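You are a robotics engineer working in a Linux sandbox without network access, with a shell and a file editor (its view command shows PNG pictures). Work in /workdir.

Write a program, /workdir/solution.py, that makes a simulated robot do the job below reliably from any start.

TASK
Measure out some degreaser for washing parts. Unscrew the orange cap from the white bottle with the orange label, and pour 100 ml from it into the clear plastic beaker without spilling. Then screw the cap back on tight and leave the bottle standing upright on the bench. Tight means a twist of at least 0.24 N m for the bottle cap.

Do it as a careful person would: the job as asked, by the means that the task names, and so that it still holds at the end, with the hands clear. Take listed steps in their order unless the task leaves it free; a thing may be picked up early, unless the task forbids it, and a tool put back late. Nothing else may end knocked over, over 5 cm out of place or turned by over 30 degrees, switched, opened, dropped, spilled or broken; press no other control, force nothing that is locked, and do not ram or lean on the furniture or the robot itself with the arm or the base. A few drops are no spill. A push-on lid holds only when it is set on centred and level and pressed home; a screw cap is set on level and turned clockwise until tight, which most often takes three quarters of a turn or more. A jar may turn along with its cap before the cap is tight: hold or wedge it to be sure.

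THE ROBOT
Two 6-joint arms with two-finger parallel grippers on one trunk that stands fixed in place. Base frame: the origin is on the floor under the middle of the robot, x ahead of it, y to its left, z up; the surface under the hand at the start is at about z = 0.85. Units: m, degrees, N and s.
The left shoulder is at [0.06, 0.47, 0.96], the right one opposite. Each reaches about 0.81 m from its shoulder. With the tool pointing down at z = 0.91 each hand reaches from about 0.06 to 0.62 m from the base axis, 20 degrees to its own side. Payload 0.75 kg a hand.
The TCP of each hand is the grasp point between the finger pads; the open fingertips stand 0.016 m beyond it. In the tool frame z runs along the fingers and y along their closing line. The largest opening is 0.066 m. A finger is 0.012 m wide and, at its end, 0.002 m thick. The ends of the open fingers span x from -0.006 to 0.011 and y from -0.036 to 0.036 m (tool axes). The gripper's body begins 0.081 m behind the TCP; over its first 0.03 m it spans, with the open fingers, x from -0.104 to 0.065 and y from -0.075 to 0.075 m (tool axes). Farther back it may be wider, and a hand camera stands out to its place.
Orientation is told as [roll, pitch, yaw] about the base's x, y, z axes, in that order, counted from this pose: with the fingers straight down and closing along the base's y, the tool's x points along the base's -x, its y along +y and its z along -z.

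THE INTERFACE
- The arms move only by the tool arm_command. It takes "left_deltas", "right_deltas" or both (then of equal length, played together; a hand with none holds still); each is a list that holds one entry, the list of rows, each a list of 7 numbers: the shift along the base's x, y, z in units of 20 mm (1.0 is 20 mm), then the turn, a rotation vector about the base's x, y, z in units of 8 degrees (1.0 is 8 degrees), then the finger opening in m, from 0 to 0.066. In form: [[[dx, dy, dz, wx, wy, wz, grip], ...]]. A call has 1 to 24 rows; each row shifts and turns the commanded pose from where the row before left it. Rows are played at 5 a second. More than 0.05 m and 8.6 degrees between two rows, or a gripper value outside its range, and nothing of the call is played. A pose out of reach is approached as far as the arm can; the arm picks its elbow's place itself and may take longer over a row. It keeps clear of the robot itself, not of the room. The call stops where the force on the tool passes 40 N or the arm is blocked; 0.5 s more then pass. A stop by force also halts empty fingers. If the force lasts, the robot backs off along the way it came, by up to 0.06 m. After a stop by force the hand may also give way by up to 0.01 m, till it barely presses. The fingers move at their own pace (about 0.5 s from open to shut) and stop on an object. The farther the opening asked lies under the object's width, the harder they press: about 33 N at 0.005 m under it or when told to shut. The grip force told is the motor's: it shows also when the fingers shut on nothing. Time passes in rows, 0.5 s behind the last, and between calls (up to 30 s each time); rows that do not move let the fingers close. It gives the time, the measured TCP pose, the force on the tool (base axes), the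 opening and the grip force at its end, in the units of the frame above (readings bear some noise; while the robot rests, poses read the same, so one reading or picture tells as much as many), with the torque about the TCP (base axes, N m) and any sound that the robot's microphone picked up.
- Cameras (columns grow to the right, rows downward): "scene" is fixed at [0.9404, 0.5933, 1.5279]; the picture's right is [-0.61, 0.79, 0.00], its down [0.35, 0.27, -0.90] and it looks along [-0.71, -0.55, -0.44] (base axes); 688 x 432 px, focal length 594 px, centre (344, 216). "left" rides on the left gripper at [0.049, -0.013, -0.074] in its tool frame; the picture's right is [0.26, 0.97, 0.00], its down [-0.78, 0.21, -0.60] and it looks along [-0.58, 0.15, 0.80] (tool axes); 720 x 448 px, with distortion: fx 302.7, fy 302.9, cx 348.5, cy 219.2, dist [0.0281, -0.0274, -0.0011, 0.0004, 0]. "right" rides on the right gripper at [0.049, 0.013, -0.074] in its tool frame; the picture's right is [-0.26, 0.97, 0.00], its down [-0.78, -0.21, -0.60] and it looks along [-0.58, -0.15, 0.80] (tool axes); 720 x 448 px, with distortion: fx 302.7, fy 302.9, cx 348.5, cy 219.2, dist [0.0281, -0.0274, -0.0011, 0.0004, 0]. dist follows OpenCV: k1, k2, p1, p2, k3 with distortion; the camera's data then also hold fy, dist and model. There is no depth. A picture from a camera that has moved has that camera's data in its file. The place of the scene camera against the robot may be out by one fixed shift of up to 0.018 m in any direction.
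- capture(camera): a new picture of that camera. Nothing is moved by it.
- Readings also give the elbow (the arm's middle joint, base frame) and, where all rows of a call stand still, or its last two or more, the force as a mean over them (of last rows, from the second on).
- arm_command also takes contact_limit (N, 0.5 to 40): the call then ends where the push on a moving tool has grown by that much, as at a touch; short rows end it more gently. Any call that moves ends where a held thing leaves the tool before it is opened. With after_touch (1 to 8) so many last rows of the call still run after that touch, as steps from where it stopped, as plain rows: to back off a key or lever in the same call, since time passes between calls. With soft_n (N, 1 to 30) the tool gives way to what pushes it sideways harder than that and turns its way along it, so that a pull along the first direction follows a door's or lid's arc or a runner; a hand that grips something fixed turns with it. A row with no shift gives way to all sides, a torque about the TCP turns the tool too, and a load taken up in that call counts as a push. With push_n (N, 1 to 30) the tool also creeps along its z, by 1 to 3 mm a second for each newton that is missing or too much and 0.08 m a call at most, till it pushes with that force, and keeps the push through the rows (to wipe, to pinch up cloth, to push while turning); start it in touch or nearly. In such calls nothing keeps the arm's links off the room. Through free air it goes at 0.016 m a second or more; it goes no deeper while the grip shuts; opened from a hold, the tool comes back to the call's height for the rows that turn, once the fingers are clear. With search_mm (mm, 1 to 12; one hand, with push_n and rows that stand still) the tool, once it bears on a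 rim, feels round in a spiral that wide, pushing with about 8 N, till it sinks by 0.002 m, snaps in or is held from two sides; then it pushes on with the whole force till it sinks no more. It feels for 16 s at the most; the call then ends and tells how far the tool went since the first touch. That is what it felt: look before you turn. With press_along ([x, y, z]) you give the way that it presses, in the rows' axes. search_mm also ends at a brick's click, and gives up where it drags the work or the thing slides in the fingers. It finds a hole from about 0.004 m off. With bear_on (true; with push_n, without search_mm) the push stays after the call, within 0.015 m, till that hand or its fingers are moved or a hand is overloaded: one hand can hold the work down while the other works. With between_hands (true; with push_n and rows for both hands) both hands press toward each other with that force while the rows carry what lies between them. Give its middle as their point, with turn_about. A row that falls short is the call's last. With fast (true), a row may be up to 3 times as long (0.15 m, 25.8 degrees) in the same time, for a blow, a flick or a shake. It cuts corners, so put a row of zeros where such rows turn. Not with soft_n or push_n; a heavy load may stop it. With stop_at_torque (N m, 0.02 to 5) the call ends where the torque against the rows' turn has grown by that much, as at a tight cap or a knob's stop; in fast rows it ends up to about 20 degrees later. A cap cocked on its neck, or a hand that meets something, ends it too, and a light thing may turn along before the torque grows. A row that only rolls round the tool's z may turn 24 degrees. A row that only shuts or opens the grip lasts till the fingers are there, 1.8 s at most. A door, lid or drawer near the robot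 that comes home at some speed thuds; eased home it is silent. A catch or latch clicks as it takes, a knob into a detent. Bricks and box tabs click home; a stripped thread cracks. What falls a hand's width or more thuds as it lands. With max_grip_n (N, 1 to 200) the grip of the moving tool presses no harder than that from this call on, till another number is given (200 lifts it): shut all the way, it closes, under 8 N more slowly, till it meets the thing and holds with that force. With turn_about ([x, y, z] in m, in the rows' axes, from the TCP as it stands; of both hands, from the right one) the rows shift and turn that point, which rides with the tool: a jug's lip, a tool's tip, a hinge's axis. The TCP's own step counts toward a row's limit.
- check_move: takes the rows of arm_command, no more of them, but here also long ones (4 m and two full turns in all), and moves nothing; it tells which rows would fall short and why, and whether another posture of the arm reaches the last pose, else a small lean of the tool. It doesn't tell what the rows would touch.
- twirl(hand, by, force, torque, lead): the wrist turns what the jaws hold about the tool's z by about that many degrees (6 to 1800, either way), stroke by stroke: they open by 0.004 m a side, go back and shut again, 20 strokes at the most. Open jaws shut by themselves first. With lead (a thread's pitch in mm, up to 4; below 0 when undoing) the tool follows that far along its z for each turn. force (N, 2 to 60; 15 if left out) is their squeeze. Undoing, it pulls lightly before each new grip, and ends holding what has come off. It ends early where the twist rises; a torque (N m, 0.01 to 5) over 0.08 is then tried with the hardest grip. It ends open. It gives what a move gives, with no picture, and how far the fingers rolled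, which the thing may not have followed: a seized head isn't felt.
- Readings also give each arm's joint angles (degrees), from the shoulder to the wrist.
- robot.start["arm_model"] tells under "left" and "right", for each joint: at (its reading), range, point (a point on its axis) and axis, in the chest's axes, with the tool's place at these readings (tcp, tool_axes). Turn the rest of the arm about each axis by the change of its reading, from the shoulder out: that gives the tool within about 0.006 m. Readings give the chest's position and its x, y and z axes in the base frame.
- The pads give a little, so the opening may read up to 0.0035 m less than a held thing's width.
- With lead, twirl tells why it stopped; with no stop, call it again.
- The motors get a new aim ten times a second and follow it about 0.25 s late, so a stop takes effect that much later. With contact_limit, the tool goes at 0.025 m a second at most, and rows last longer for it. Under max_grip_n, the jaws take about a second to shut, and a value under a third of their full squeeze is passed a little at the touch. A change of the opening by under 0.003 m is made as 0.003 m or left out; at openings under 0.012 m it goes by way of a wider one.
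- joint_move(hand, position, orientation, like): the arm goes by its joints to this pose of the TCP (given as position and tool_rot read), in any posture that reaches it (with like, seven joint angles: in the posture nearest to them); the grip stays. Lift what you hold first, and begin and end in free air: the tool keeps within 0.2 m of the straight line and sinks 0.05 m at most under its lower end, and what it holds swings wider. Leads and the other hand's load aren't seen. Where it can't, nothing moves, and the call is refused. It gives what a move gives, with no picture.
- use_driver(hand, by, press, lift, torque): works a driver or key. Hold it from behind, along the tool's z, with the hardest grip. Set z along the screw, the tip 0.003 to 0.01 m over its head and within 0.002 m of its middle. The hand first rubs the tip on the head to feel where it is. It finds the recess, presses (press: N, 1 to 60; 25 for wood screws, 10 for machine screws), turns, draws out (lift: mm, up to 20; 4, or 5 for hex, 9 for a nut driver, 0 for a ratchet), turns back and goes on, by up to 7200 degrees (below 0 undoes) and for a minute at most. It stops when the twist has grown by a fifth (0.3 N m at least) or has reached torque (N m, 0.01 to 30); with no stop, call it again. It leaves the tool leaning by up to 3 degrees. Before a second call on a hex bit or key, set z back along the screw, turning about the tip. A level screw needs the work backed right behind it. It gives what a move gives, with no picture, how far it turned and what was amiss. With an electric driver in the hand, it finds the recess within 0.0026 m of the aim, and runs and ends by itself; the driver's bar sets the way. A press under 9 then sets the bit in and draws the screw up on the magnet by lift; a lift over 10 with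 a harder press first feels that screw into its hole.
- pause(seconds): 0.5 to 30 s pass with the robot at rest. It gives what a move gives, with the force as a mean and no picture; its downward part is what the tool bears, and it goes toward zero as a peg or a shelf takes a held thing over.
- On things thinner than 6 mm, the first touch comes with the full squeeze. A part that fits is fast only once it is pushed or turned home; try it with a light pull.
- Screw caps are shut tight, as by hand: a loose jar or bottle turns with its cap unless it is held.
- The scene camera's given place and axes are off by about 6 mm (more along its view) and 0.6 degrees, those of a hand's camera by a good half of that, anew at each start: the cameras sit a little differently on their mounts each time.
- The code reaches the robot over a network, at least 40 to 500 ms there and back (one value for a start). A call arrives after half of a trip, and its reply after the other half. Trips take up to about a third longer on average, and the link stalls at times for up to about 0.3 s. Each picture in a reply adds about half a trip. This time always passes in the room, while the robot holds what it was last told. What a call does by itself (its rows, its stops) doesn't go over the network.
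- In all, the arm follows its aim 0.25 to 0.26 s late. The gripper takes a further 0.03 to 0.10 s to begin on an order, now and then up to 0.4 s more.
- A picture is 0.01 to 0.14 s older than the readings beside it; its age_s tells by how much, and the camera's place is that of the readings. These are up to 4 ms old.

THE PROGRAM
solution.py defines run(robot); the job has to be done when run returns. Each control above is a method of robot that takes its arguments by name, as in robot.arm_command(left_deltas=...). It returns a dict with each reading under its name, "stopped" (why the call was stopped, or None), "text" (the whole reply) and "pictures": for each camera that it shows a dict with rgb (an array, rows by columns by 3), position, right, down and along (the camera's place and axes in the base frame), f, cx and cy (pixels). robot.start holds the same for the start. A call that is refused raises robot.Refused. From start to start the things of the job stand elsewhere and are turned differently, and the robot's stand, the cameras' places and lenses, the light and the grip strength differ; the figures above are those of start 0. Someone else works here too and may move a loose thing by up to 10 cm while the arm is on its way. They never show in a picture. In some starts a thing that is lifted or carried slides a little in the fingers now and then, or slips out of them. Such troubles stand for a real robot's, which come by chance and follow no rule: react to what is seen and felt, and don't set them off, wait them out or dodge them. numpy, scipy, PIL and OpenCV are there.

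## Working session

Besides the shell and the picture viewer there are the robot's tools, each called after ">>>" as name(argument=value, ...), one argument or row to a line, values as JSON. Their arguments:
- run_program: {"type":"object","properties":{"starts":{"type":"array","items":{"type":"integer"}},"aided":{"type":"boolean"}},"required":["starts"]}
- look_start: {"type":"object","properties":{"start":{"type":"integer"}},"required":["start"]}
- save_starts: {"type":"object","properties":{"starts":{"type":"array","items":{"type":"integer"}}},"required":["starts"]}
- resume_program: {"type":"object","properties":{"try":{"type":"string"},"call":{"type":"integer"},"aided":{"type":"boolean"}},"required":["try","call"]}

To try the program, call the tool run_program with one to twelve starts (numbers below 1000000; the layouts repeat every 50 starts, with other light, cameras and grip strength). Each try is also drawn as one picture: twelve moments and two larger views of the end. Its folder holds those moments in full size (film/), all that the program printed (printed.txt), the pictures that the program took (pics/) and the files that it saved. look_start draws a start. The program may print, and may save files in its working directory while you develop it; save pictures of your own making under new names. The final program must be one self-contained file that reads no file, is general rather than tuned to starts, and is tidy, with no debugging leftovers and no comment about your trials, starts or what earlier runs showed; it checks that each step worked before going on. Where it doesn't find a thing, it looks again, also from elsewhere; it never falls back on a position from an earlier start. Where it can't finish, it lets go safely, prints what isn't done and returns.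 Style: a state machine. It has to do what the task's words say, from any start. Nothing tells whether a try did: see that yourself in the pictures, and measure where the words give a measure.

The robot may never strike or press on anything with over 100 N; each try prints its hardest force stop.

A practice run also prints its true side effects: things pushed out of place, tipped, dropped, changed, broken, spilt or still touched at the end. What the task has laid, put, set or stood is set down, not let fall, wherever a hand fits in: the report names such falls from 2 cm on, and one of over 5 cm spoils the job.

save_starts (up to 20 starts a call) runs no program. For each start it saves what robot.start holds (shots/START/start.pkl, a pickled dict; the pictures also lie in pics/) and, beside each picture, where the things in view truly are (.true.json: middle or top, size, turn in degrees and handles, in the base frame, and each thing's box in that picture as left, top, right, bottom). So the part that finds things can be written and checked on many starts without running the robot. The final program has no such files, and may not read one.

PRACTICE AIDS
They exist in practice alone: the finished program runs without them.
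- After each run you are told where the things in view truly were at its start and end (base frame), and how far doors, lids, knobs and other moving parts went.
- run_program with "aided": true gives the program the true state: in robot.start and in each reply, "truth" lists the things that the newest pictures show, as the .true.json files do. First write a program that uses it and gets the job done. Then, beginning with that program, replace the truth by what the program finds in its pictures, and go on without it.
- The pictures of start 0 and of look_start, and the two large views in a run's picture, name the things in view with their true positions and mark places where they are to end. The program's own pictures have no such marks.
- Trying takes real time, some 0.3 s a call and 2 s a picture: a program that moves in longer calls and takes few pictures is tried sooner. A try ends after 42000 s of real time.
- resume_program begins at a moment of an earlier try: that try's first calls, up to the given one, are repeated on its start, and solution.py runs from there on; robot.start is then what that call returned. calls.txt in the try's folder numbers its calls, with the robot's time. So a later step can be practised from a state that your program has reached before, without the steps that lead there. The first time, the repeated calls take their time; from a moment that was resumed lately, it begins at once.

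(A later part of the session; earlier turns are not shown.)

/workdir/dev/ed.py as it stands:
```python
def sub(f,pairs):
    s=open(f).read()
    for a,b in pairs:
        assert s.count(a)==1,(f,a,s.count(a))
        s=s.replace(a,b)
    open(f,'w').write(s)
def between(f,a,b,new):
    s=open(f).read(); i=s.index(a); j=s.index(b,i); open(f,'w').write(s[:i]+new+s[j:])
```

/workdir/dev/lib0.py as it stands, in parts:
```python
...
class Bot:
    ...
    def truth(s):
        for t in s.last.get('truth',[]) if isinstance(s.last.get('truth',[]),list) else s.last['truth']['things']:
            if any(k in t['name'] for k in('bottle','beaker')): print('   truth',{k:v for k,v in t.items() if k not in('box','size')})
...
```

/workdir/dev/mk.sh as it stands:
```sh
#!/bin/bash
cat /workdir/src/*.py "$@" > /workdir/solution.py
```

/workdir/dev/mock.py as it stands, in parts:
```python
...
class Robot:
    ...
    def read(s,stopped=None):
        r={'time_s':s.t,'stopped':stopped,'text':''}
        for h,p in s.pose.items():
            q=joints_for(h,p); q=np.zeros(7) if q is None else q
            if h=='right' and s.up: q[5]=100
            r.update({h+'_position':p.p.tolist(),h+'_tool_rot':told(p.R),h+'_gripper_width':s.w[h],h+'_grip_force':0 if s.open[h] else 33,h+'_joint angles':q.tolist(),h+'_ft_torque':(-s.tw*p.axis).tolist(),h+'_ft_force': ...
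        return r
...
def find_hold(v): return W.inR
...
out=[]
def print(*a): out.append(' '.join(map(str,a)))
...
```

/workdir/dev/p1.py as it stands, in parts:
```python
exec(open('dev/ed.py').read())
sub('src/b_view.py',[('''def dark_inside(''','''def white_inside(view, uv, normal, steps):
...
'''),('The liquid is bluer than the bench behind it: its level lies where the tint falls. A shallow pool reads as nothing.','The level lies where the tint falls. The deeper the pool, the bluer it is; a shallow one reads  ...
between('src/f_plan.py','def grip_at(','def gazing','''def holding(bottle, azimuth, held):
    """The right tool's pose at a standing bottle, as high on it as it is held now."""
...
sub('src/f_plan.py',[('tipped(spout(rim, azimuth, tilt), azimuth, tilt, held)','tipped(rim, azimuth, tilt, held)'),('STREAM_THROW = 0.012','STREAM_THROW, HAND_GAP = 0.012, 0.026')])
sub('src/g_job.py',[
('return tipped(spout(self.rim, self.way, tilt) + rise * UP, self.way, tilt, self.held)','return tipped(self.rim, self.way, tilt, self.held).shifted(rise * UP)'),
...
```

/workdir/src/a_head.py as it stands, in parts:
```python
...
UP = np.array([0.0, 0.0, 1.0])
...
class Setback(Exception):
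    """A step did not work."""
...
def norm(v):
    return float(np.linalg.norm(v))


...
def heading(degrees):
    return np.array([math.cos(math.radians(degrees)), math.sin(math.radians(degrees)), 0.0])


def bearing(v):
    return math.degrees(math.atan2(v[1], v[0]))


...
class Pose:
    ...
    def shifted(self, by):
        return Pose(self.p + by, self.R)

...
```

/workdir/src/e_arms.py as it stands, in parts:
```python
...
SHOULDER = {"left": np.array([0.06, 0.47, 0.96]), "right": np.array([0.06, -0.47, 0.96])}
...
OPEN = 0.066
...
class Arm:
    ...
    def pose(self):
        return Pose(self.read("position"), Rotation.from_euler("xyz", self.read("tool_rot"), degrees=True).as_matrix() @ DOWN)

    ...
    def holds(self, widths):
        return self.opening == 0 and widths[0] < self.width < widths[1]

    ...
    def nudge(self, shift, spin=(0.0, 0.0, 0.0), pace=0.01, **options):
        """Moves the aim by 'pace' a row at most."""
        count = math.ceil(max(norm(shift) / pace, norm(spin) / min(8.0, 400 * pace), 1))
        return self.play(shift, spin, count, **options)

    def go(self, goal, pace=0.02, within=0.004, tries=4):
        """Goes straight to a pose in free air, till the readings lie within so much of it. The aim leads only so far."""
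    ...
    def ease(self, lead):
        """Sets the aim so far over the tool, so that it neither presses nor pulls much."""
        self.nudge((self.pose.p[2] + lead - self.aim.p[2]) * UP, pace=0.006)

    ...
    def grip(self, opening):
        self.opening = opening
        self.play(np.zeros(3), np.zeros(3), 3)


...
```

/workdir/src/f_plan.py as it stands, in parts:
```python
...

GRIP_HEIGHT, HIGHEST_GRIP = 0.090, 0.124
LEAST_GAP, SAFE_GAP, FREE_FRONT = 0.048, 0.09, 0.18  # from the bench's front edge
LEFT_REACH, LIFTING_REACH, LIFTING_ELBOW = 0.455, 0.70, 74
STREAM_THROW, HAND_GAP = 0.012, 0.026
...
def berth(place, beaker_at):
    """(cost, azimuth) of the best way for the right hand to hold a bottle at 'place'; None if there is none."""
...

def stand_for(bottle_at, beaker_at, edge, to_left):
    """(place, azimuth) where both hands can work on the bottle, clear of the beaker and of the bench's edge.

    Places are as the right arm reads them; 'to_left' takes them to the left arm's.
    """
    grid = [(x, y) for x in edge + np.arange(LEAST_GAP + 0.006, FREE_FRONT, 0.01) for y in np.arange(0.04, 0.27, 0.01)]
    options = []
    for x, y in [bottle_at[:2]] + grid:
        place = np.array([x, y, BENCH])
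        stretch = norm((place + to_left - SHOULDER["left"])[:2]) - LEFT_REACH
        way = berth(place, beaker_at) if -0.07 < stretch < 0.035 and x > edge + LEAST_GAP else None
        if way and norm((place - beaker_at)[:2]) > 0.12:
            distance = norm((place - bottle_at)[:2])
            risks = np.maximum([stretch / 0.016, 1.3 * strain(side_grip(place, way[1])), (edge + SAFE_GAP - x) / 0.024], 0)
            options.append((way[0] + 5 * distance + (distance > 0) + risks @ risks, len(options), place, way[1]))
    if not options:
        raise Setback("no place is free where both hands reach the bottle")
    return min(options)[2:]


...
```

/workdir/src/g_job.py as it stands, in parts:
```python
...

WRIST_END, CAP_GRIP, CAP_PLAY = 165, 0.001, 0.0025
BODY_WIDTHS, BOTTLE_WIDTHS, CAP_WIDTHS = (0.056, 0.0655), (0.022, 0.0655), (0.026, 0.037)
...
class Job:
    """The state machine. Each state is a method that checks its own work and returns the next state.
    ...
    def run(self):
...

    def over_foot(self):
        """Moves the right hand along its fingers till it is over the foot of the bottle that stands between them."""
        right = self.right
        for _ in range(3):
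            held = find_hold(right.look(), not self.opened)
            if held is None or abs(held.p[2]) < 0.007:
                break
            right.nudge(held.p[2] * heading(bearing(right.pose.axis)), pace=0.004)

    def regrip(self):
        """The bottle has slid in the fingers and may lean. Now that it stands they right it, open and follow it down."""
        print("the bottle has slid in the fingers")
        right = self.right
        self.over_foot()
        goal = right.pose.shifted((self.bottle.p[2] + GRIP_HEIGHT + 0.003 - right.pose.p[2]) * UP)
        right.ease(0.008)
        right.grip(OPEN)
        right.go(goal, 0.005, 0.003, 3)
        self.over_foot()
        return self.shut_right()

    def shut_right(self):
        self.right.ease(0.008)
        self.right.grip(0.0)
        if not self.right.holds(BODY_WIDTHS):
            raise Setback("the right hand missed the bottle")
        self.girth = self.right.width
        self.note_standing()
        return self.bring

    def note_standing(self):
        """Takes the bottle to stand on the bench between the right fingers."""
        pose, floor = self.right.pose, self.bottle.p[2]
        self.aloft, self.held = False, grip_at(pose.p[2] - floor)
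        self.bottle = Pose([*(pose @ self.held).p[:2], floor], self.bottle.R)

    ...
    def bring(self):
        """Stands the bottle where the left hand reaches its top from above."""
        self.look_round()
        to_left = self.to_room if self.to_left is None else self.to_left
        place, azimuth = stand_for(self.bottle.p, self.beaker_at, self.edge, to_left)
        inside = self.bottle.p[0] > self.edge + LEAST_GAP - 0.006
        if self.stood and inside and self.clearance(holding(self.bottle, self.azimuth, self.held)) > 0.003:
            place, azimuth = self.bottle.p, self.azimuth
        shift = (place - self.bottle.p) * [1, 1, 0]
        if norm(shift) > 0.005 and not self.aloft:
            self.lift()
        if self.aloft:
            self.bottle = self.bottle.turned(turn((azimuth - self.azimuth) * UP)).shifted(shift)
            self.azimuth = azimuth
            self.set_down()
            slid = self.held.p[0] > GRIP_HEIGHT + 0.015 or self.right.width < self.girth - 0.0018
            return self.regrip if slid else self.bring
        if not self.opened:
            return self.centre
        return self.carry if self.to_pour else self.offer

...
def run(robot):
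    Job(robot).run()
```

View /tmp/m.png

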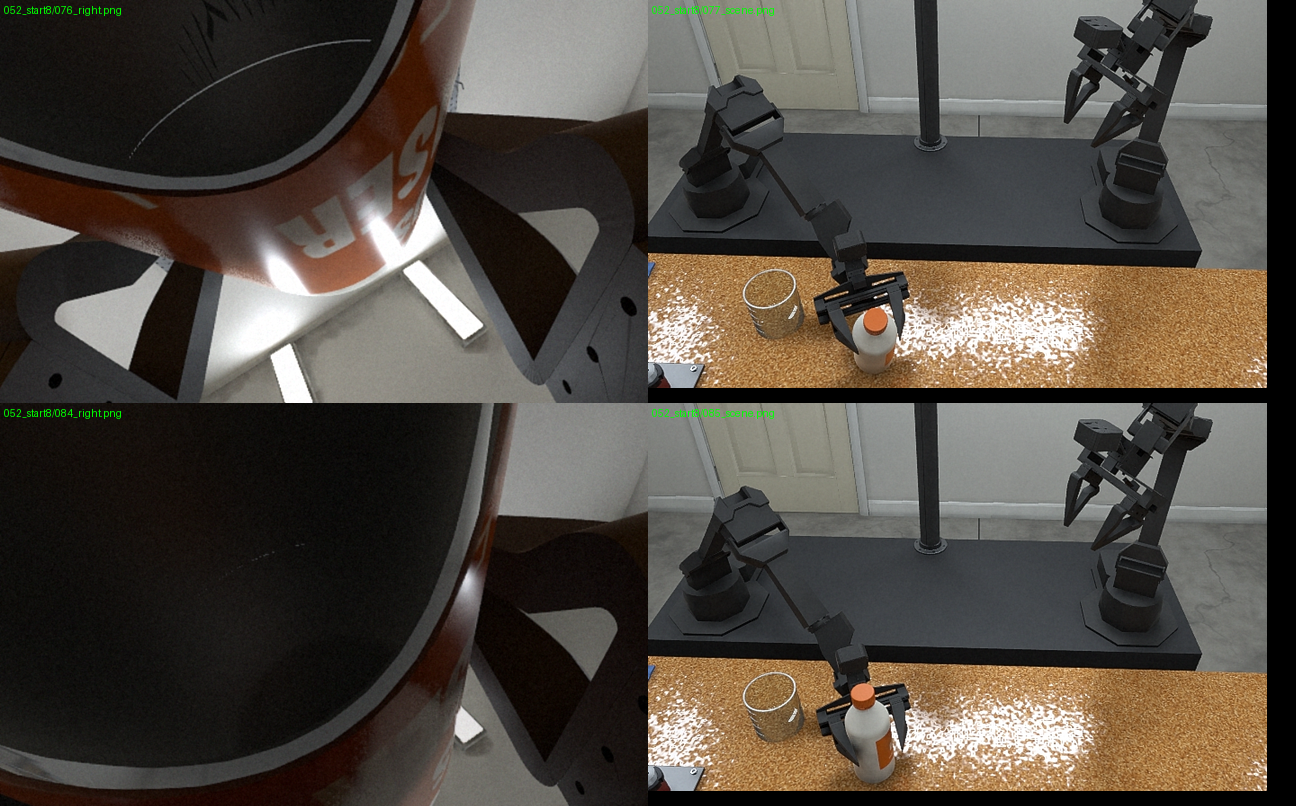

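```bash
cd /workdir && grep -h "note_standing" runs/04[3-9]_*/log.txt runs/05*/log.txt | grep -o "w=0\.0[0-9]*" | sort | uniq -c | tr '\n' ' '; echo; for f in runs/04[3-9]_*/log.txt; do grep -m1 note_standing $f | grep -o "held=[0-9.]*\|w=0\.0[0-9]*" | tr '\n' ' '; done; cat > /tmp/p.py <<'EOF'
exec(open('dev/ed.py').read())
between('src/g_job.py','    def over_foot(self):','    def note_standing(self):','''    def over_foot(self):
        """Moves the right hand along its fingers till it is over the bottle's foot. A foot drawn too near blinds its camera."""
        right = self.right
        for look in range(4):
            held = find_hold(right.look(), not self.opened)
            miss = held.p[2] + HAND_DIP if held else -0.02 * (look == 0)
            if abs(miss) < 0.008:
                break
            right.nudge(miss * heading(bearing(right.pose.axis)), pace=0.004)

    def regrip(self):
        """The bottle has slid in the fingers and may lean. Now that it stands they right it, open and follow it down."""
        print("the bottle has slid in the fingers")
        right = self.right
        self.over_foot()
        goal = right.pose.shifted((self.bottle.p[2] + GRIP_HEIGHT + 0.003 - right.pose.p[2]) * UP)
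        right.ease(0.008)
        right.grip(OPEN)
        right.go(goal, 0.005, 0.003, 3)
        return self.shut_right()

    def shut_right(self):
        """Takes hold. A bottle that stands too deep between the fingers reads narrower than it did."""
        right, girth, self.held, self.girth = self.right, self.girth or 0.0, None, None
        right.ease(0.008)
        right.grip(0.0)
        if not right.holds(BODY_WIDTHS) or right.width < girth - 0.003 or right.pose.p[2] > self.bottle.p[2] + GOOD_GRIP:
            raise Setback("the right hand has no good hold of the bottle")
        self.girth = right.width
        self.note_standing()
        return self.bring

''')
sub('src/g_job.py',[("self.held.p[0] > GRIP_HEIGHT + 0.015 or","self.held.p[0] > GOOD_GRIP or"),
("WRIST_END, CAP_GRIP, CAP_PLAY = 165, 0.001, 0.0025","WRIST_END, CAP_GRIP, CAP_PLAY, HAND_DIP = 165, 0.001, 0.0025, 0.008")])
sub('src/f_plan.py',[("GRIP_HEIGHT, HIGHEST_GRIP = 0.090, 0.124","GRIP_HEIGHT, GOOD_GRIP, HIGHEST_GRIP = 0.090, 0.105, 0.124")])
EOF
python /tmp/p.py; cat dev/mock.py | head -70
```

```text
      1 w=0.0591       1 w=0.06       2 w=0.0601       1 w=0.0602       2 w=0.0603       1 w=0.0608       1 w=0.0609       1 w=0.061       1 w=0.0611       1 w=0.0612       1 w=0.0613       2 w=0.0616       4 w=0.0617       1 w=0.0618       8 w=0.0619       6 w=0.062       5 w=0.0621       6 w=0.0622       3 w=0.0623       6 w=0.0624       6 w=0.0625       1 w=0.0626      16 w=0.0627       8 w=0.0628       4 w=0.0629      19 w=0.063       7 w=0.0631      19 w=0.0632      13 w=0.0633      20 w=0.0634       3 w=0.0635       9 w=0.0636       7 w=0.0637       1 w=0.0638       3 w=0.064       3 w=0.0641       2 w=0.0649 
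held=87.5 w=0.0628 held=84.5 w=0.063 held=86.6 w=0.0619 held=86.7 w=0.0633 held=90.7 w=0.0627 held=91.3 w=0.0628 held=87.7 w=0.0634 held=88.0 w=0.0627 held=90.1 w=0.0634 held=86.9 w=0.0625 held=89.1 w=0.0631 held=86.0 w=0.063 held=86.9 w=0.0619 held=88.5 w=0.0632 held=87.7 w=0.0627 held=88.5 w=0.0632 held=88.8 w=0.0634 held=87.7 w=0.063 held=86.9 w=0.0629 held=87.1 w=0.0621 held=87.0 w=0.063 held=91.1 w=0.0637 held=118.1 w=0.0628 held=88.2 w=0.063 held=92.4 w=0.0619 held=88.9 w=0.0624 held=84.5 w=0.0621 held=88.1 w=0.0623 held=89.2 w=0.0633 held=89.9 w=0.0625 held=86.6 w=0.0636 held=90.6 w=0.0622 held=116.4 w=0.0627 held=88.9 w=0.0622 held=89.7 w=0.0636 held=87.3 w=0.0632 """crude kinematic mock: python dev/mock.py  (tests state logic only)"""
import glob,sys,random
SRC=open(sys.argv[1]).read() if len(sys.argv)>1 else ''.join(open(f).read() for f in sorted(glob.glob('/workdir/src/*.py')))
exec(SRC)
exec(open('/workdir/dev/util.py').read())
class Robot:
    class Refused(Exception): pass
    def __init__(s,b,k,faults,fill=85.,seed=0):
        s.rng=random.Random(seed); s.f=faults; s.t=0; s.n=0
        s.aim={'left':Pose([.3,.47,1.16],DOWN),'right':Pose([.28,-.215,1.15],DOWN)}; s.pose=dict(s.aim); s.w={'left':.066,'right':.066}; s.open=dict(s.w)
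        s.b=Pose([*b[:2],BENCH]); s.k=Pose([*k[:2],BENCH]); s.inR=s.inL=None; s.on=True; s.thread=270.; s.cap=s.b; s.V=0; s.onset=fill; s.tw=0; s.q6=0; s.up=True
        s.start=s.read(); s.edge=min(b[0],k[0])-.09
    def read(s,stopped=None):
        r={'time_s':s.t,'stopped':stopped,'text':''}
        for h,p in s.pose.items():
            q=joints_for(h,p); q=np.zeros(7) if q is None else q
            if h=='right' and s.up: q[5]=100
            r.update({h+'_position':p.p.tolist(),h+'_tool_rot':told(p.R),h+'_gripper_width':s.w[h],h+'_grip_force':0 if s.open[h] else 33,h+'_joint angles':q.tolist(),h+'_ft_torque':(-s.tw*p.axis).tolist(),h+'_ft_force':[0,0,0]})
        return r
    def tick(s,dt):
        s.t+=dt; over=angle(s.b.axis,UP)-s.onset-s.V/17
        if over>0 and not s.on: s.V+=min(dt*.5*(17*over)**1.5/56,17*over)
    def step(s,h,aim):
        old=s.pose[h]; s.aim[h]=aim; p=aim.shifted(-.015*UP if (s.inR if h=='right' else 0) else 0)
        if h=='right' and s.inR:
            p=p.shifted(max(BENCH-(p@s.inR).p[2],0)*UP) if angle((p@s.inR).axis,UP)<20 else p; s.b=p@s.inR
        if h=='left' and s.inL:
            d=turn_of(p.R@old.R.T)@p.axis; c=p@s.inL
            if not s.on and norm((c.at(.18)-s.b.at(.18))[:2])<.006 and c.p[2]<s.b.p[2]+.004: s.on,s.thread=True,0
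            if s.on and not s.inR: p=p.shifted(max(BENCH-c.p[2],0)*UP); s.b=p@s.inL
            elif s.on:
                s.thread=max(s.thread+d,0); s.tw=.05+min(max(s.thread-262,0)*.02,.55)*(d>=0); s.thread=min(s.thread,290)
                if s.thread<30 and c.p[2]>s.b.p[2]+.01: s.on=False
                else: p=p.shifted((s.b.p[2]-c.p[2])*UP) if s.thread>=30 or c.p[2]<s.b.p[2] else p
            else: p=p.shifted(max(BENCH-c.at(.175)[2],0)*UP)
            s.cap=p@s.inL
        if s.on and not(s.inL): s.cap=s.b
        s.pose[h]=p
    def fault(s,name): return s.rng.random()<s.f.get(name,0)
    def arm_command(s,left_deltas=None,right_deltas=None,stop_at_torque=None):
        h,rows=('left',left_deltas[0]) if left_deltas else('right',right_deltas[0]); assert 1<=len(rows)<=24; tw=s.tw
        if s.fault('stop'): s.aim[h]=s.pose[h]; return s.read('force')
        for r in rows:
            r=np.array(r); spin=r[3:6]*8; pure=norm(np.cross(spin,s.aim[h].axis))<.5
            assert norm(r[:3])*.02<=.0501 and norm(spin)<=(24 if pure else 8.6),r
            s.step(h,s.aim[h].turned(turn(spin)).shifted(r[:3]*.02)); s.tick(.2)
            if r[6]!=s.open[h]:
                s.open[h]=s.w[h]=r[6]; p=s.pose[h]
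                if h=='right':
                    s.inR=None
                    if not r[6] and norm(p.p-s.b.at(.09))<.025: s.inR=p.inverse@s.b; s.w[h]=.063
                else:
                    s.inL=None; s.tw=0
                    if not r[6] and norm(p.p-s.cap.at(.188))<.012: s.inL=p.inverse@s.cap; s.w[h]=.032
            if stop_at_torque and s.tw>tw+stop_at_torque: s.aim[h]=s.pose[h]; return s.read('torque')
        if s.inR and s.b.p[2]>BENCH+.005 and angle(s.b.axis,UP)<10:
            if s.fault('slide'): s.inR=s.inR.shifted(-.012*s.inR.axis)
            if s.b.p[2]<BENCH+.04 and s.fault('drop'): s.inR=None; s.w['right']=0; s.b=Pose([*s.b.p[:2],BENCH]); s.cap=s.b if s.on else s.cap
        if s.inL and not s.on and s.fault('capdrop'): s.inL=None; s.w['left']=0; s.cap=Pose([.4,.3,BENCH-.175])
        if s.fault('move') and not s.V: s.k=s.k.shifted(.06*heading(s.rng.uniform(-170,-10)))
        s.tick(.7); return s.read()
    def pause(s,seconds): s.tick(seconds+.2); return s.read()
    def joint_move(s,hand,position,orientation,like):
        if s.fault('refuse'): raise s.Refused('no way')
        s.step(hand,Pose(position,Rotation.from_euler('xyz',orientation,degrees=True).as_matrix()@DOWN)); s.tick(3); s.up=s.up and hand!='right'; return s.read()
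    def capture(s,camera):
        s.tick(.8); r=s.read(); p=s.pose.get(camera); eye=[.94,.59,1.53] if p is None else p.place(CAMERA)
        A=np.eye(3) if p is None else (p.R@np.array([[.256,.9667,0],[-.7762,.2055,-.596],[-.5763,.1526,.803]]).T).T
        r['pictures']={camera:dict(rgb=np.zeros((448,720,3),np.uint8),position=np.array(eye),right=A[0],down=A[1],along=A[2],f=302.,cx=348,cy=219)}; return r
def blind(): return W.fault('blind')
```

```bash
cd /workdir && sed -n 70,120p dev/mock.py | cut -c1-260; timeout 560 python dev/mock.py 2>&1 | cut -c1-250 | tail -50
```

```text
def blind(): return W.fault('blind')
def find_bottle(v): return W.b if W.on and not blind() else None
def find_beaker(v,near=None): return None if blind() else W.k
def track_beaker(v,g): return None if blind() else W.k
def refind(v,g,model,pivot,slide=0,lean=0):
    if model is loose_cap: return W.cap,[.8]
    n=2 if getattr(model,"func",model) is closed_bottle or from_below(v,W.b) else 3
    return (W.k if model is beaker else W.b),[0 if blind() else .9]*n
def find_hold(v): return W.inR
def camera_error(v,t): return np.zeros(3),.9
def edge_gap(v,foot): return None if blind() else foot.p[0]-W.edge
def wall_tint(v,p): return 0.
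def volume_of(t):
    v=W.V+W.rng.gauss(0,5 if angle(W.b.axis,UP)-W.onset-W.V/17>0 else 1); return v if W.V>25 and not blind() else 0.
out=[]
def print(*a): out.append(' '.join(map(str,a)))
import builtins
for name,f in (('none',{}),('slide',{'slide':.08}),('drop',{'drop':.05}),('capdrop',{'capdrop':.02}),('move',{'move':.01}),('blind',{'blind':.02}),('stop',{'stop':.01}),('refuse',{'refuse':.3}),('fetch',{})):
    res=[]
    for seed in range(int(sys.argv[2]) if len(sys.argv)>2 else 4):
        t=truth(seed+3); b=np.array(t['degreaser bottle']['centre']); b=b if name!='fetch' else np.array([.6,.14,0])
        W=Robot(b,t['wash beaker']['centre'],f,76+3*(seed%5),seed); out.clear(); run(W)
        res.append(f"V={W.V:.0f} th={W.thread*W.on:.0f} t={W.t:.0f} n={len(out)-1}"+('' if out[-1].startswith('Done') else ' FAIL '+' | '.join(x[:60] for x in out[-3:])))
    builtins.print(name,*res,sep='; ')
Traceback (most recent call last):
  File "/workdir/dev/mock.py", line 91, in <module>
    W=Robot(b,t['wash beaker']['centre'],f,76+3*(seed%5),seed); out.clear(); run(W)
                                                                             ~~~^^^
  File "<string>", line 1818, in run
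  File "<string>", line 1080, in run
  File "<string>", line 1509, in take_aim
TypeError: find_hold() takes 1 positional argument but 2 were given
```

```bash
cd /workdir && sed -i 's/def find_hold(v): return W.inR/def find_hold(v,capped): return W.inR/' dev/mock.py; timeout 570 python dev/mock.py 2>&1 | cut -c1-700 | tail -50
```

```text
none; V=103 th=281 t=274 n=0; V=102 th=281 t=265 n=0; V=101 th=281 t=291 n=0; V=101 th=281 t=284 n=0
slide; V=0 th=281 t=593 n=18 FAIL offer: the left arm does not reach that far | offer: the left arm does not reach that far | Not done: the dose is not poured (about 0 ml are in the beak; V=102 th=281 t=265 n=0; V=101 th=281 t=291 n=0; V=101 th=281 t=302 n=1
drop; V=103 th=281 t=289 n=2; V=102 th=281 t=265 n=0; V=101 th=281 t=309 n=2; V=101 th=281 t=284 n=0
capdrop; V=0 th=0 t=166 n=2 FAIL pour: the cap is not in the left hand | the cap has slipped from the left hand | Not done: the dose is not poured (about 0 ml are in the beak; V=0 th=0 t=213 n=5 FAIL unscrew: the left hand missed the cap | unscrew: the left hand missed the cap | Not done: the dose is not poured (about 0 ml are in the beak; V=0 th=0 t=168 n=2 FAIL pour: the cap is not in the left hand | the cap has slipped from the left hand | Not done: the dose is not poured (about 0 ml are in the beak; V=0 th=0 t=165 n=2 FAIL pour: the cap is not in the left hand | the cap has slipped from the left hand | Not done: the dose is not poured (about 0 ml are in the beak
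move; V=103 th=281 t=274 n=0; V=102 th=281 t=265 n=0; V=101 th=281 t=291 n=0; V=101 th=281 t=284 n=0
blind; V=101 th=281 t=280 n=0; V=102 th=281 t=504 n=3; V=102 th=281 t=501 n=3; V=100 th=281 t=482 n=2
stop; V=103 th=281 t=274 n=0; V=99 th=281 t=257 n=1; V=101 th=281 t=291 n=0; V=100 th=281 t=386 n=1
refuse; V=103 th=281 t=274 n=0; V=100 th=281 t=272 n=0; V=102 th=281 t=277 n=0; V=101 th=281 t=292 n=0
fetch; V=0 th=270 t=32 n=2 FAIL fetch: no place is free where both hands reach the bottle | fetch: no place is free where both hands reach the bottle | Not done: the dose is not poured (about 0 ml are in the beak; V=101 th=281 t=300 n=0; V=98 th=281 t=302 n=0; V=100 th=281 t=315 n=0
```

```bash
cd /workdir && cat > /tmp/m1.py <<'EOF'
src=open('dev/mock.py').read().split("for name,f in")[0]
import sys; sys.argv=['x']
exec(src)
_run=Job.run
for n in 'survey approach straddle grasp regrip bring centre unscrew carry take_aim pour put_back offer seat tighten take_stock'.split():
    def mk(f,n):
        def g(self):
            builtins.print(n,'held',self.held and np.round(self.held.p,3),'b',self.bottle and np.round(self.bottle.p,3),'true',np.round(W.b.p,3),W.inR and np.round(W.inR.p,3),'aloft',self.aloft,out[-1:] ); out.clear(); return f(self)
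        g.__name__=n; return g
    setattr(Job,n,mk(getattr(Job,n),n))
seed=0;t=truth(seed+3); b=np.array(t['degreaser bottle']['centre'])
W=Robot(b,t['wash beaker']['centre'],{'slide':.08},76+3*(seed%5),seed); run(W)
EOF
python /tmp/m1.py | cut -c1-220 | head -50
```

```text
survey held None b None true [0.497 0.041 0.85 ] None aloft False []
approach held None b [0.497 0.041 0.85 ] true [0.497 0.041 0.85 ] None aloft False []
straddle held None b [0.497 0.041 0.85 ] true [0.497 0.041 0.85 ] None aloft False []
grasp held None b [0.497 0.041 0.85 ] true [0.497 0.041 0.85 ] None aloft False []
bring held [ 0.098  0.    -0.   ] b [0.497 0.041 0.85 ] true [0.497 0.041 0.85 ] [0.098 0.    0.   ] aloft False []
regrip held [ 0.11  0.   -0.  ] b [0.461 0.19  0.85 ] true [0.461 0.19  0.85 ] [0.11 0.   0.  ] aloft False []
bring held [ 0.101  0.    -0.   ] b [0.481 0.215 0.85 ] true [0.481 0.215 0.85 ] [0.101 0.    0.   ] aloft False ['the bottle has slid in the fingers']
centre held [ 0.101  0.    -0.   ] b [0.481 0.215 0.85 ] true [0.481 0.215 0.85 ] [0.101 0.    0.   ] aloft False []
unscrew held [ 0.101  0.    -0.   ] b [0.481 0.215 0.85 ] true [0.481 0.215 0.85 ] [0.101 0.    0.   ] aloft False []
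carry held [ 0.101  0.    -0.   ] b [0.481 0.215 0.85 ] true [0.481 0.215 0.85 ] [0.101 0.    0.   ] aloft False []
take_aim held [ 0.101  0.    -0.   ] b [0.481 0.215 0.85 ] true [ 0.523 -0.277  0.978] [0.125 0.    0.   ] aloft True []
take_stock held [0.125 0.    0.   ] b [0.481 0.215 0.85 ] true [ 0.516 -0.457  0.974] [0.125 0.    0.   ] aloft True ['take_aim: the bottle has slid down too far']
put_back held [0.125 0.    0.   ] b [0.481 0.215 0.85 ] true [ 0.523 -0.277  0.997] [0.125 0.    0.   ] aloft True []
bring held [0.125 0.    0.   ] b [0.481 0.215 0.85 ] true [ 0.523 -0.277  0.997] [0.125 0.    0.   ] aloft True []
regrip held [ 0.137  0.    -0.   ] b [0.481 0.215 0.85 ] true [0.481 0.215 0.85 ] [0.137 0.    0.   ] aloft False []
bring held [ 0.101  0.    -0.   ] b [0.502 0.24  0.85 ] true [0.502 0.24  0.85 ] [0.101 0.    0.   ] aloft False ['the bottle has slid in the fingers']
carry held [ 0.101  0.    -0.   ] b [0.502 0.24  0.85 ] true [0.502 0.24  0.85 ] [0.101 0.    0.   ] aloft False []
take_stock held [ 0.101  0.    -0.   ] b [0.502 0.24  0.85 ] true [0.455 0.14  0.931] [0.125 0.    0.   ] aloft True ['carry: the right arm does not lift the bottle']
put_back held [ 0.101  0.    -0.   ] b [0.502 0.24  0.85 ] true [0.455 0.14  0.931] [0.125 0.    0.   ] aloft True []
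bring held [ 0.101  0.    -0.   ] b [0.502 0.24  0.85 ] true [0.455 0.14  0.931] [0.125 0.    0.   ] aloft True []
regrip held [ 0.125  0.    -0.   ] b [0.502 0.24  0.85 ] true [0.502 0.24  0.85 ] [0.125 0.    0.   ] aloft False []
bring held [ 0.101  0.    -0.   ] b [0.522 0.264 0.85 ] true [0.522 0.264 0.85 ] [0.101 0.    0.   ] aloft False ['the bottle has slid in the fingers']
carry held [ 0.101  0.    -0.   ] b [0.522 0.264 0.85 ] true [0.522 0.264 0.85 ] [0.101 0.    0.   ] aloft False []
take_stock held [ 0.101  0.    -0.   ] b [0.522 0.264 0.85 ] true [0.462 0.169 0.943] [0.125 0.    0.   ] aloft True ['carry: the right arm does not lift the bottle']
put_back held [ 0.101  0.    -0.   ] b [0.522 0.264 0.85 ] true [0.462 0.169 0.943] [0.125 0.    0.   ] aloft True []
bring held [ 0.101  0.    -0.   ] b [0.522 0.264 0.85 ] true [0.462 0.169 0.943] [0.125 0.    0.   ] aloft True []
regrip held [ 0.125  0.    -0.   ] b [0.522 0.264 0.85 ] true [0.522 0.264 0.85 ] [0.125 0.    0.   ] aloft False []
bring held [ 0.101  0.    -0.   ] b [0.542 0.289 0.85 ] true [0.542 0.289 0.85 ] [0.101 0.    0.   ] aloft False ['the bottle has slid in the fingers']
carry held [ 0.101  0.    -0.   ] b [0.542 0.289 0.85 ] true [0.542 0.289 0.85 ] [0.101 0.    0.   ] aloft False []
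take_stock held [ 0.101  0.    -0.   ] b [0.542 0.289 0.85 ] true [0.482 0.195 0.931] [0.125 0.    0.   ] aloft True ['carry: the right arm does not lift the bottle']
put_back held [ 0.101  0.    -0.   ] b [0.542 0.289 0.85 ] true [0.482 0.195 0.931] [0.125 0.    0.   ] aloft True []
bring held [ 0.101  0.    -0.   ] b [0.542 0.289 0.85 ] true [0.482 0.195 0.931] [0.125 0.    0.   ] aloft True []
regrip held [ 0.125  0.    -0.   ] b [0.542 0.289 0.85 ] true [0.542 0.289 0.85 ] [0.125 0.    0.   ] aloft False []
bring held [ 0.101  0.    -0.   ] b [0.562 0.314 0.85 ] true [0.562 0.314 0.85 ] [0.101 0.    0.   ] aloft False ['the bottle has slid in the fingers']
carry held [ 0.101  0.    -0.   ] b [0.562 0.314 0.85 ] true [0.562 0.314 0.85 ] [0.101 0.    0.   ] aloft False []
take_stock held [ 0.101  0.    -0.   ] b [0.562 0.314 0.85 ] true [0.502 0.22  0.943] [0.113 0.    0.   ] aloft True ['carry: the right arm does not lift the bottle']
put_back held [ 0.101  0.    -0.   ] b [0.562 0.314 0.85 ] true [0.502 0.22  0.943] [0.113 0.    0.   ] aloft True []
bring held [ 0.101  0.    -0.   ] b [0.562 0.314 0.85 ] true [0.502 0.22  0.943] [0.113 0.    0.   ] aloft True []
regrip held [ 0.125  0.    -0.   ] b [0.562 0.314 0.85 ] true [0.562 0.314 0.85 ] [0.125 0.    0.   ] aloft False []
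bring held [ 0.101  0.    -0.   ] b [0.583 0.339 0.85 ] true [0.583 0.339 0.85 ] [0.101 0.    0.   ] aloft False ['the bottle has slid in the fingers']
offer held [ 0.101  0.    -0.   ] b [0.583 0.339 0.85 ] true [0.583 0.339 0.85 ] [0.101 0.    0.   ] aloft False []
take_stock held [ 0.101  0.    -0.   ] b [0.583 0.339 0.85 ] true [0.583 0.339 0.85 ] [0.101 0.    0.   ] aloft False ['offer: the left arm does not reach that far']
put_back held [ 0.101  0.    -0.   ] b [0.583 0.339 0.85 ] true [0.583 0.339 0.85 ] [0.101 0.    0.   ] aloft False []
bring held [ 0.101  0.    -0.   ] b [0.583 0.339 0.85 ] true [0.583 0.339 0.85 ] [0.101 0.    0.   ] aloft False []
offer held [ 0.101  0.    -0.   ] b [0.583 0.339 0.85 ] true [0.583 0.339 0.85 ] [0.101 0.    0.   ] aloft False []
seat held [ 0.101  0.    -0.   ] b [0.583 0.339 0.85 ] true [0.583 0.339 0.85 ] [0.101 0.    0.   ] aloft False []
tighten held [ 0.101  0.    -0.   ] b [0.583 0.339 0.85 ] true [0.583 0.339 0.85 ] [0.101 0.    0.   ] aloft False []
unscrew held [ 0.101  0.    -0.   ] b [0.583 0.339 0.85 ] true [0.583 0.339 0.85 ] [0.101 0.    0.   ] aloft False ['the cap has jammed on its thread']
offer held [ 0.101  0.    -0.   ] b [0.583 0.339 0.85 ] true [0.583 0.339 0.85 ] [0.101 0.    0.   ] aloft False []
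take_stock held [ 0.101  0.    -0.   ] b [0.583 0.339 0.85 ] true [0.583 0.339 0.85 ] [0.101 0.    0.   ] aloft False ['offer: the left arm does not reach that far']
```

```bash
cd /workdir && cat > /tmp/p.py <<'EOF'
exec(open('dev/ed.py').read())
between('src/g_job.py','    def over_foot(self):','    def regrip(self):','''    def over_foot(self):
        """Moves the right hand along its fingers till it is over the bottle's foot, or the foot slides along with it."""
        right, last = self.right, math.inf
        for look in range(4):
            held = find_hold(right.look(), not self.opened)
            blinded = held is None and look == 0  # as by a foot that is drawn up close to the camera
            miss = -0.02 if blinded else held.p[2] + HAND_DIP if held else 0.0
            if not 0.01 < abs(miss) < last - 0.003:
                break
            right.nudge(miss * heading(bearing(right.pose.axis)), pace=0.004)
            last = math.inf if blinded else abs(miss)

''')
sub('src/g_job.py',[("""        inside = self.bottle.p[0] > self.edge + LEAST_GAP - 0.006
""","""        inside = self.bottle.p[0] > self.edge + LEAST_GAP - 0.006 and stretch_to(self.bottle.p + to_left) < MOST_STRETCH + 0.01
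""")])
sub('src/f_plan.py',[("LEFT_REACH, LIFTING_REACH, LIFTING_ELBOW = 0.455, 0.70, 74","LEFT_REACH, MOST_STRETCH, LIFTING_REACH, LIFTING_ELBOW = 0.455, 0.035, 0.70, 74"),
("""        stretch = norm((place + to_left - SHOULDER["left"])[:2]) - LEFT_REACH
        way = berth(place, beaker_at) if -0.07 < stretch < 0.035 and""","""        stretch = stretch_to(place + to_left)
        way = berth(place, beaker_at) if -0.07 < stretch < MOST_STRETCH and"""),
("def stand_for(",'''def stretch_to(place):
    """How far a place lies beyond where the left hand works from above with ease."""
    return norm((place - SHOULDER["left"])[:2]) - LEFT_REACH


def stand_for(''')])
EOF
python /tmp/p.py; python /tmp/m1.py | cut -c1-200 | tail -22
```

```text
survey held None b None true [0.497 0.041 0.85 ] None aloft False []
approach held None b [0.497 0.041 0.85 ] true [0.497 0.041 0.85 ] None aloft False []
straddle held None b [0.497 0.041 0.85 ] true [0.497 0.041 0.85 ] None aloft False []
grasp held None b [0.497 0.041 0.85 ] true [0.497 0.041 0.85 ] None aloft False []
bring held [ 0.098  0.    -0.   ] b [0.497 0.041 0.85 ] true [0.497 0.041 0.85 ] [0.098 0.    0.   ] aloft False []
regrip held [ 0.11  0.   -0.  ] b [0.461 0.19  0.85 ] true [0.461 0.19  0.85 ] [0.11 0.   0.  ] aloft False []
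bring held [ 0.101  0.    -0.   ] b [0.461 0.19  0.85 ] true [0.461 0.19  0.85 ] [0.101 0.    0.   ] aloft False ['the bottle has slid in the fingers']
centre held [ 0.101  0.    -0.   ] b [0.461 0.19  0.85 ] true [0.461 0.19  0.85 ] [0.101 0.    0.   ] aloft False []
unscrew held [ 0.101  0.    -0.   ] b [0.461 0.19  0.85 ] true [0.461 0.19  0.85 ] [0.101 0.    0.   ] aloft False []
carry held [ 0.101  0.    -0.   ] b [0.461 0.19  0.85 ] true [0.461 0.19  0.85 ] [0.101 0.    0.   ] aloft False []
take_aim held [ 0.101  0.    -0.   ] b [0.461 0.19  0.85 ] true [ 0.523 -0.277  0.99 ] [0.113 0.    0.   ] aloft True []
pour held [0.113 0.    0.   ] b [0.461 0.19  0.85 ] true [ 0.517 -0.436  0.961] [0.113 0.    0.   ] aloft True []
put_back held [0.113 0.    0.   ] b [0.461 0.19  0.85 ] true [ 0.514 -0.461  0.949] [0.113 0.    0.   ] aloft True []
bring held [0.113 0.    0.   ] b [0.461 0.19  0.85 ] true [ 0.523 -0.277  0.997] [0.113 0.    0.   ] aloft True []
regrip held [ 0.125  0.    -0.   ] b [0.461 0.19  0.85 ] true [0.461 0.19  0.85 ] [0.125 0.    0.   ] aloft False []
bring held [ 0.101  0.    -0.   ] b [0.461 0.19  0.85 ] true [0.461 0.19  0.85 ] [0.101 0.    0.   ] aloft False ['the bottle has slid in the fingers']
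offer held [ 0.101  0.    -0.   ] b [0.461 0.19  0.85 ] true [0.461 0.19  0.85 ] [0.101 0.    0.   ] aloft False []
seat held [ 0.101  0.    -0.   ] b [0.461 0.19  0.85 ] true [0.461 0.19  0.85 ] [0.101 0.    0.   ] aloft False []
tighten held [ 0.101  0.    -0.   ] b [0.461 0.19  0.85 ] true [0.461 0.19  0.85 ] [0.101 0.    0.   ] aloft False []
```

```bash
cd /workdir && cp -r src dev/src_ctx9 && dev/mk.sh dev/hook.py && python -c "import ast;ast.parse(open('solution.py').read())"
```

```text
(no output)
```

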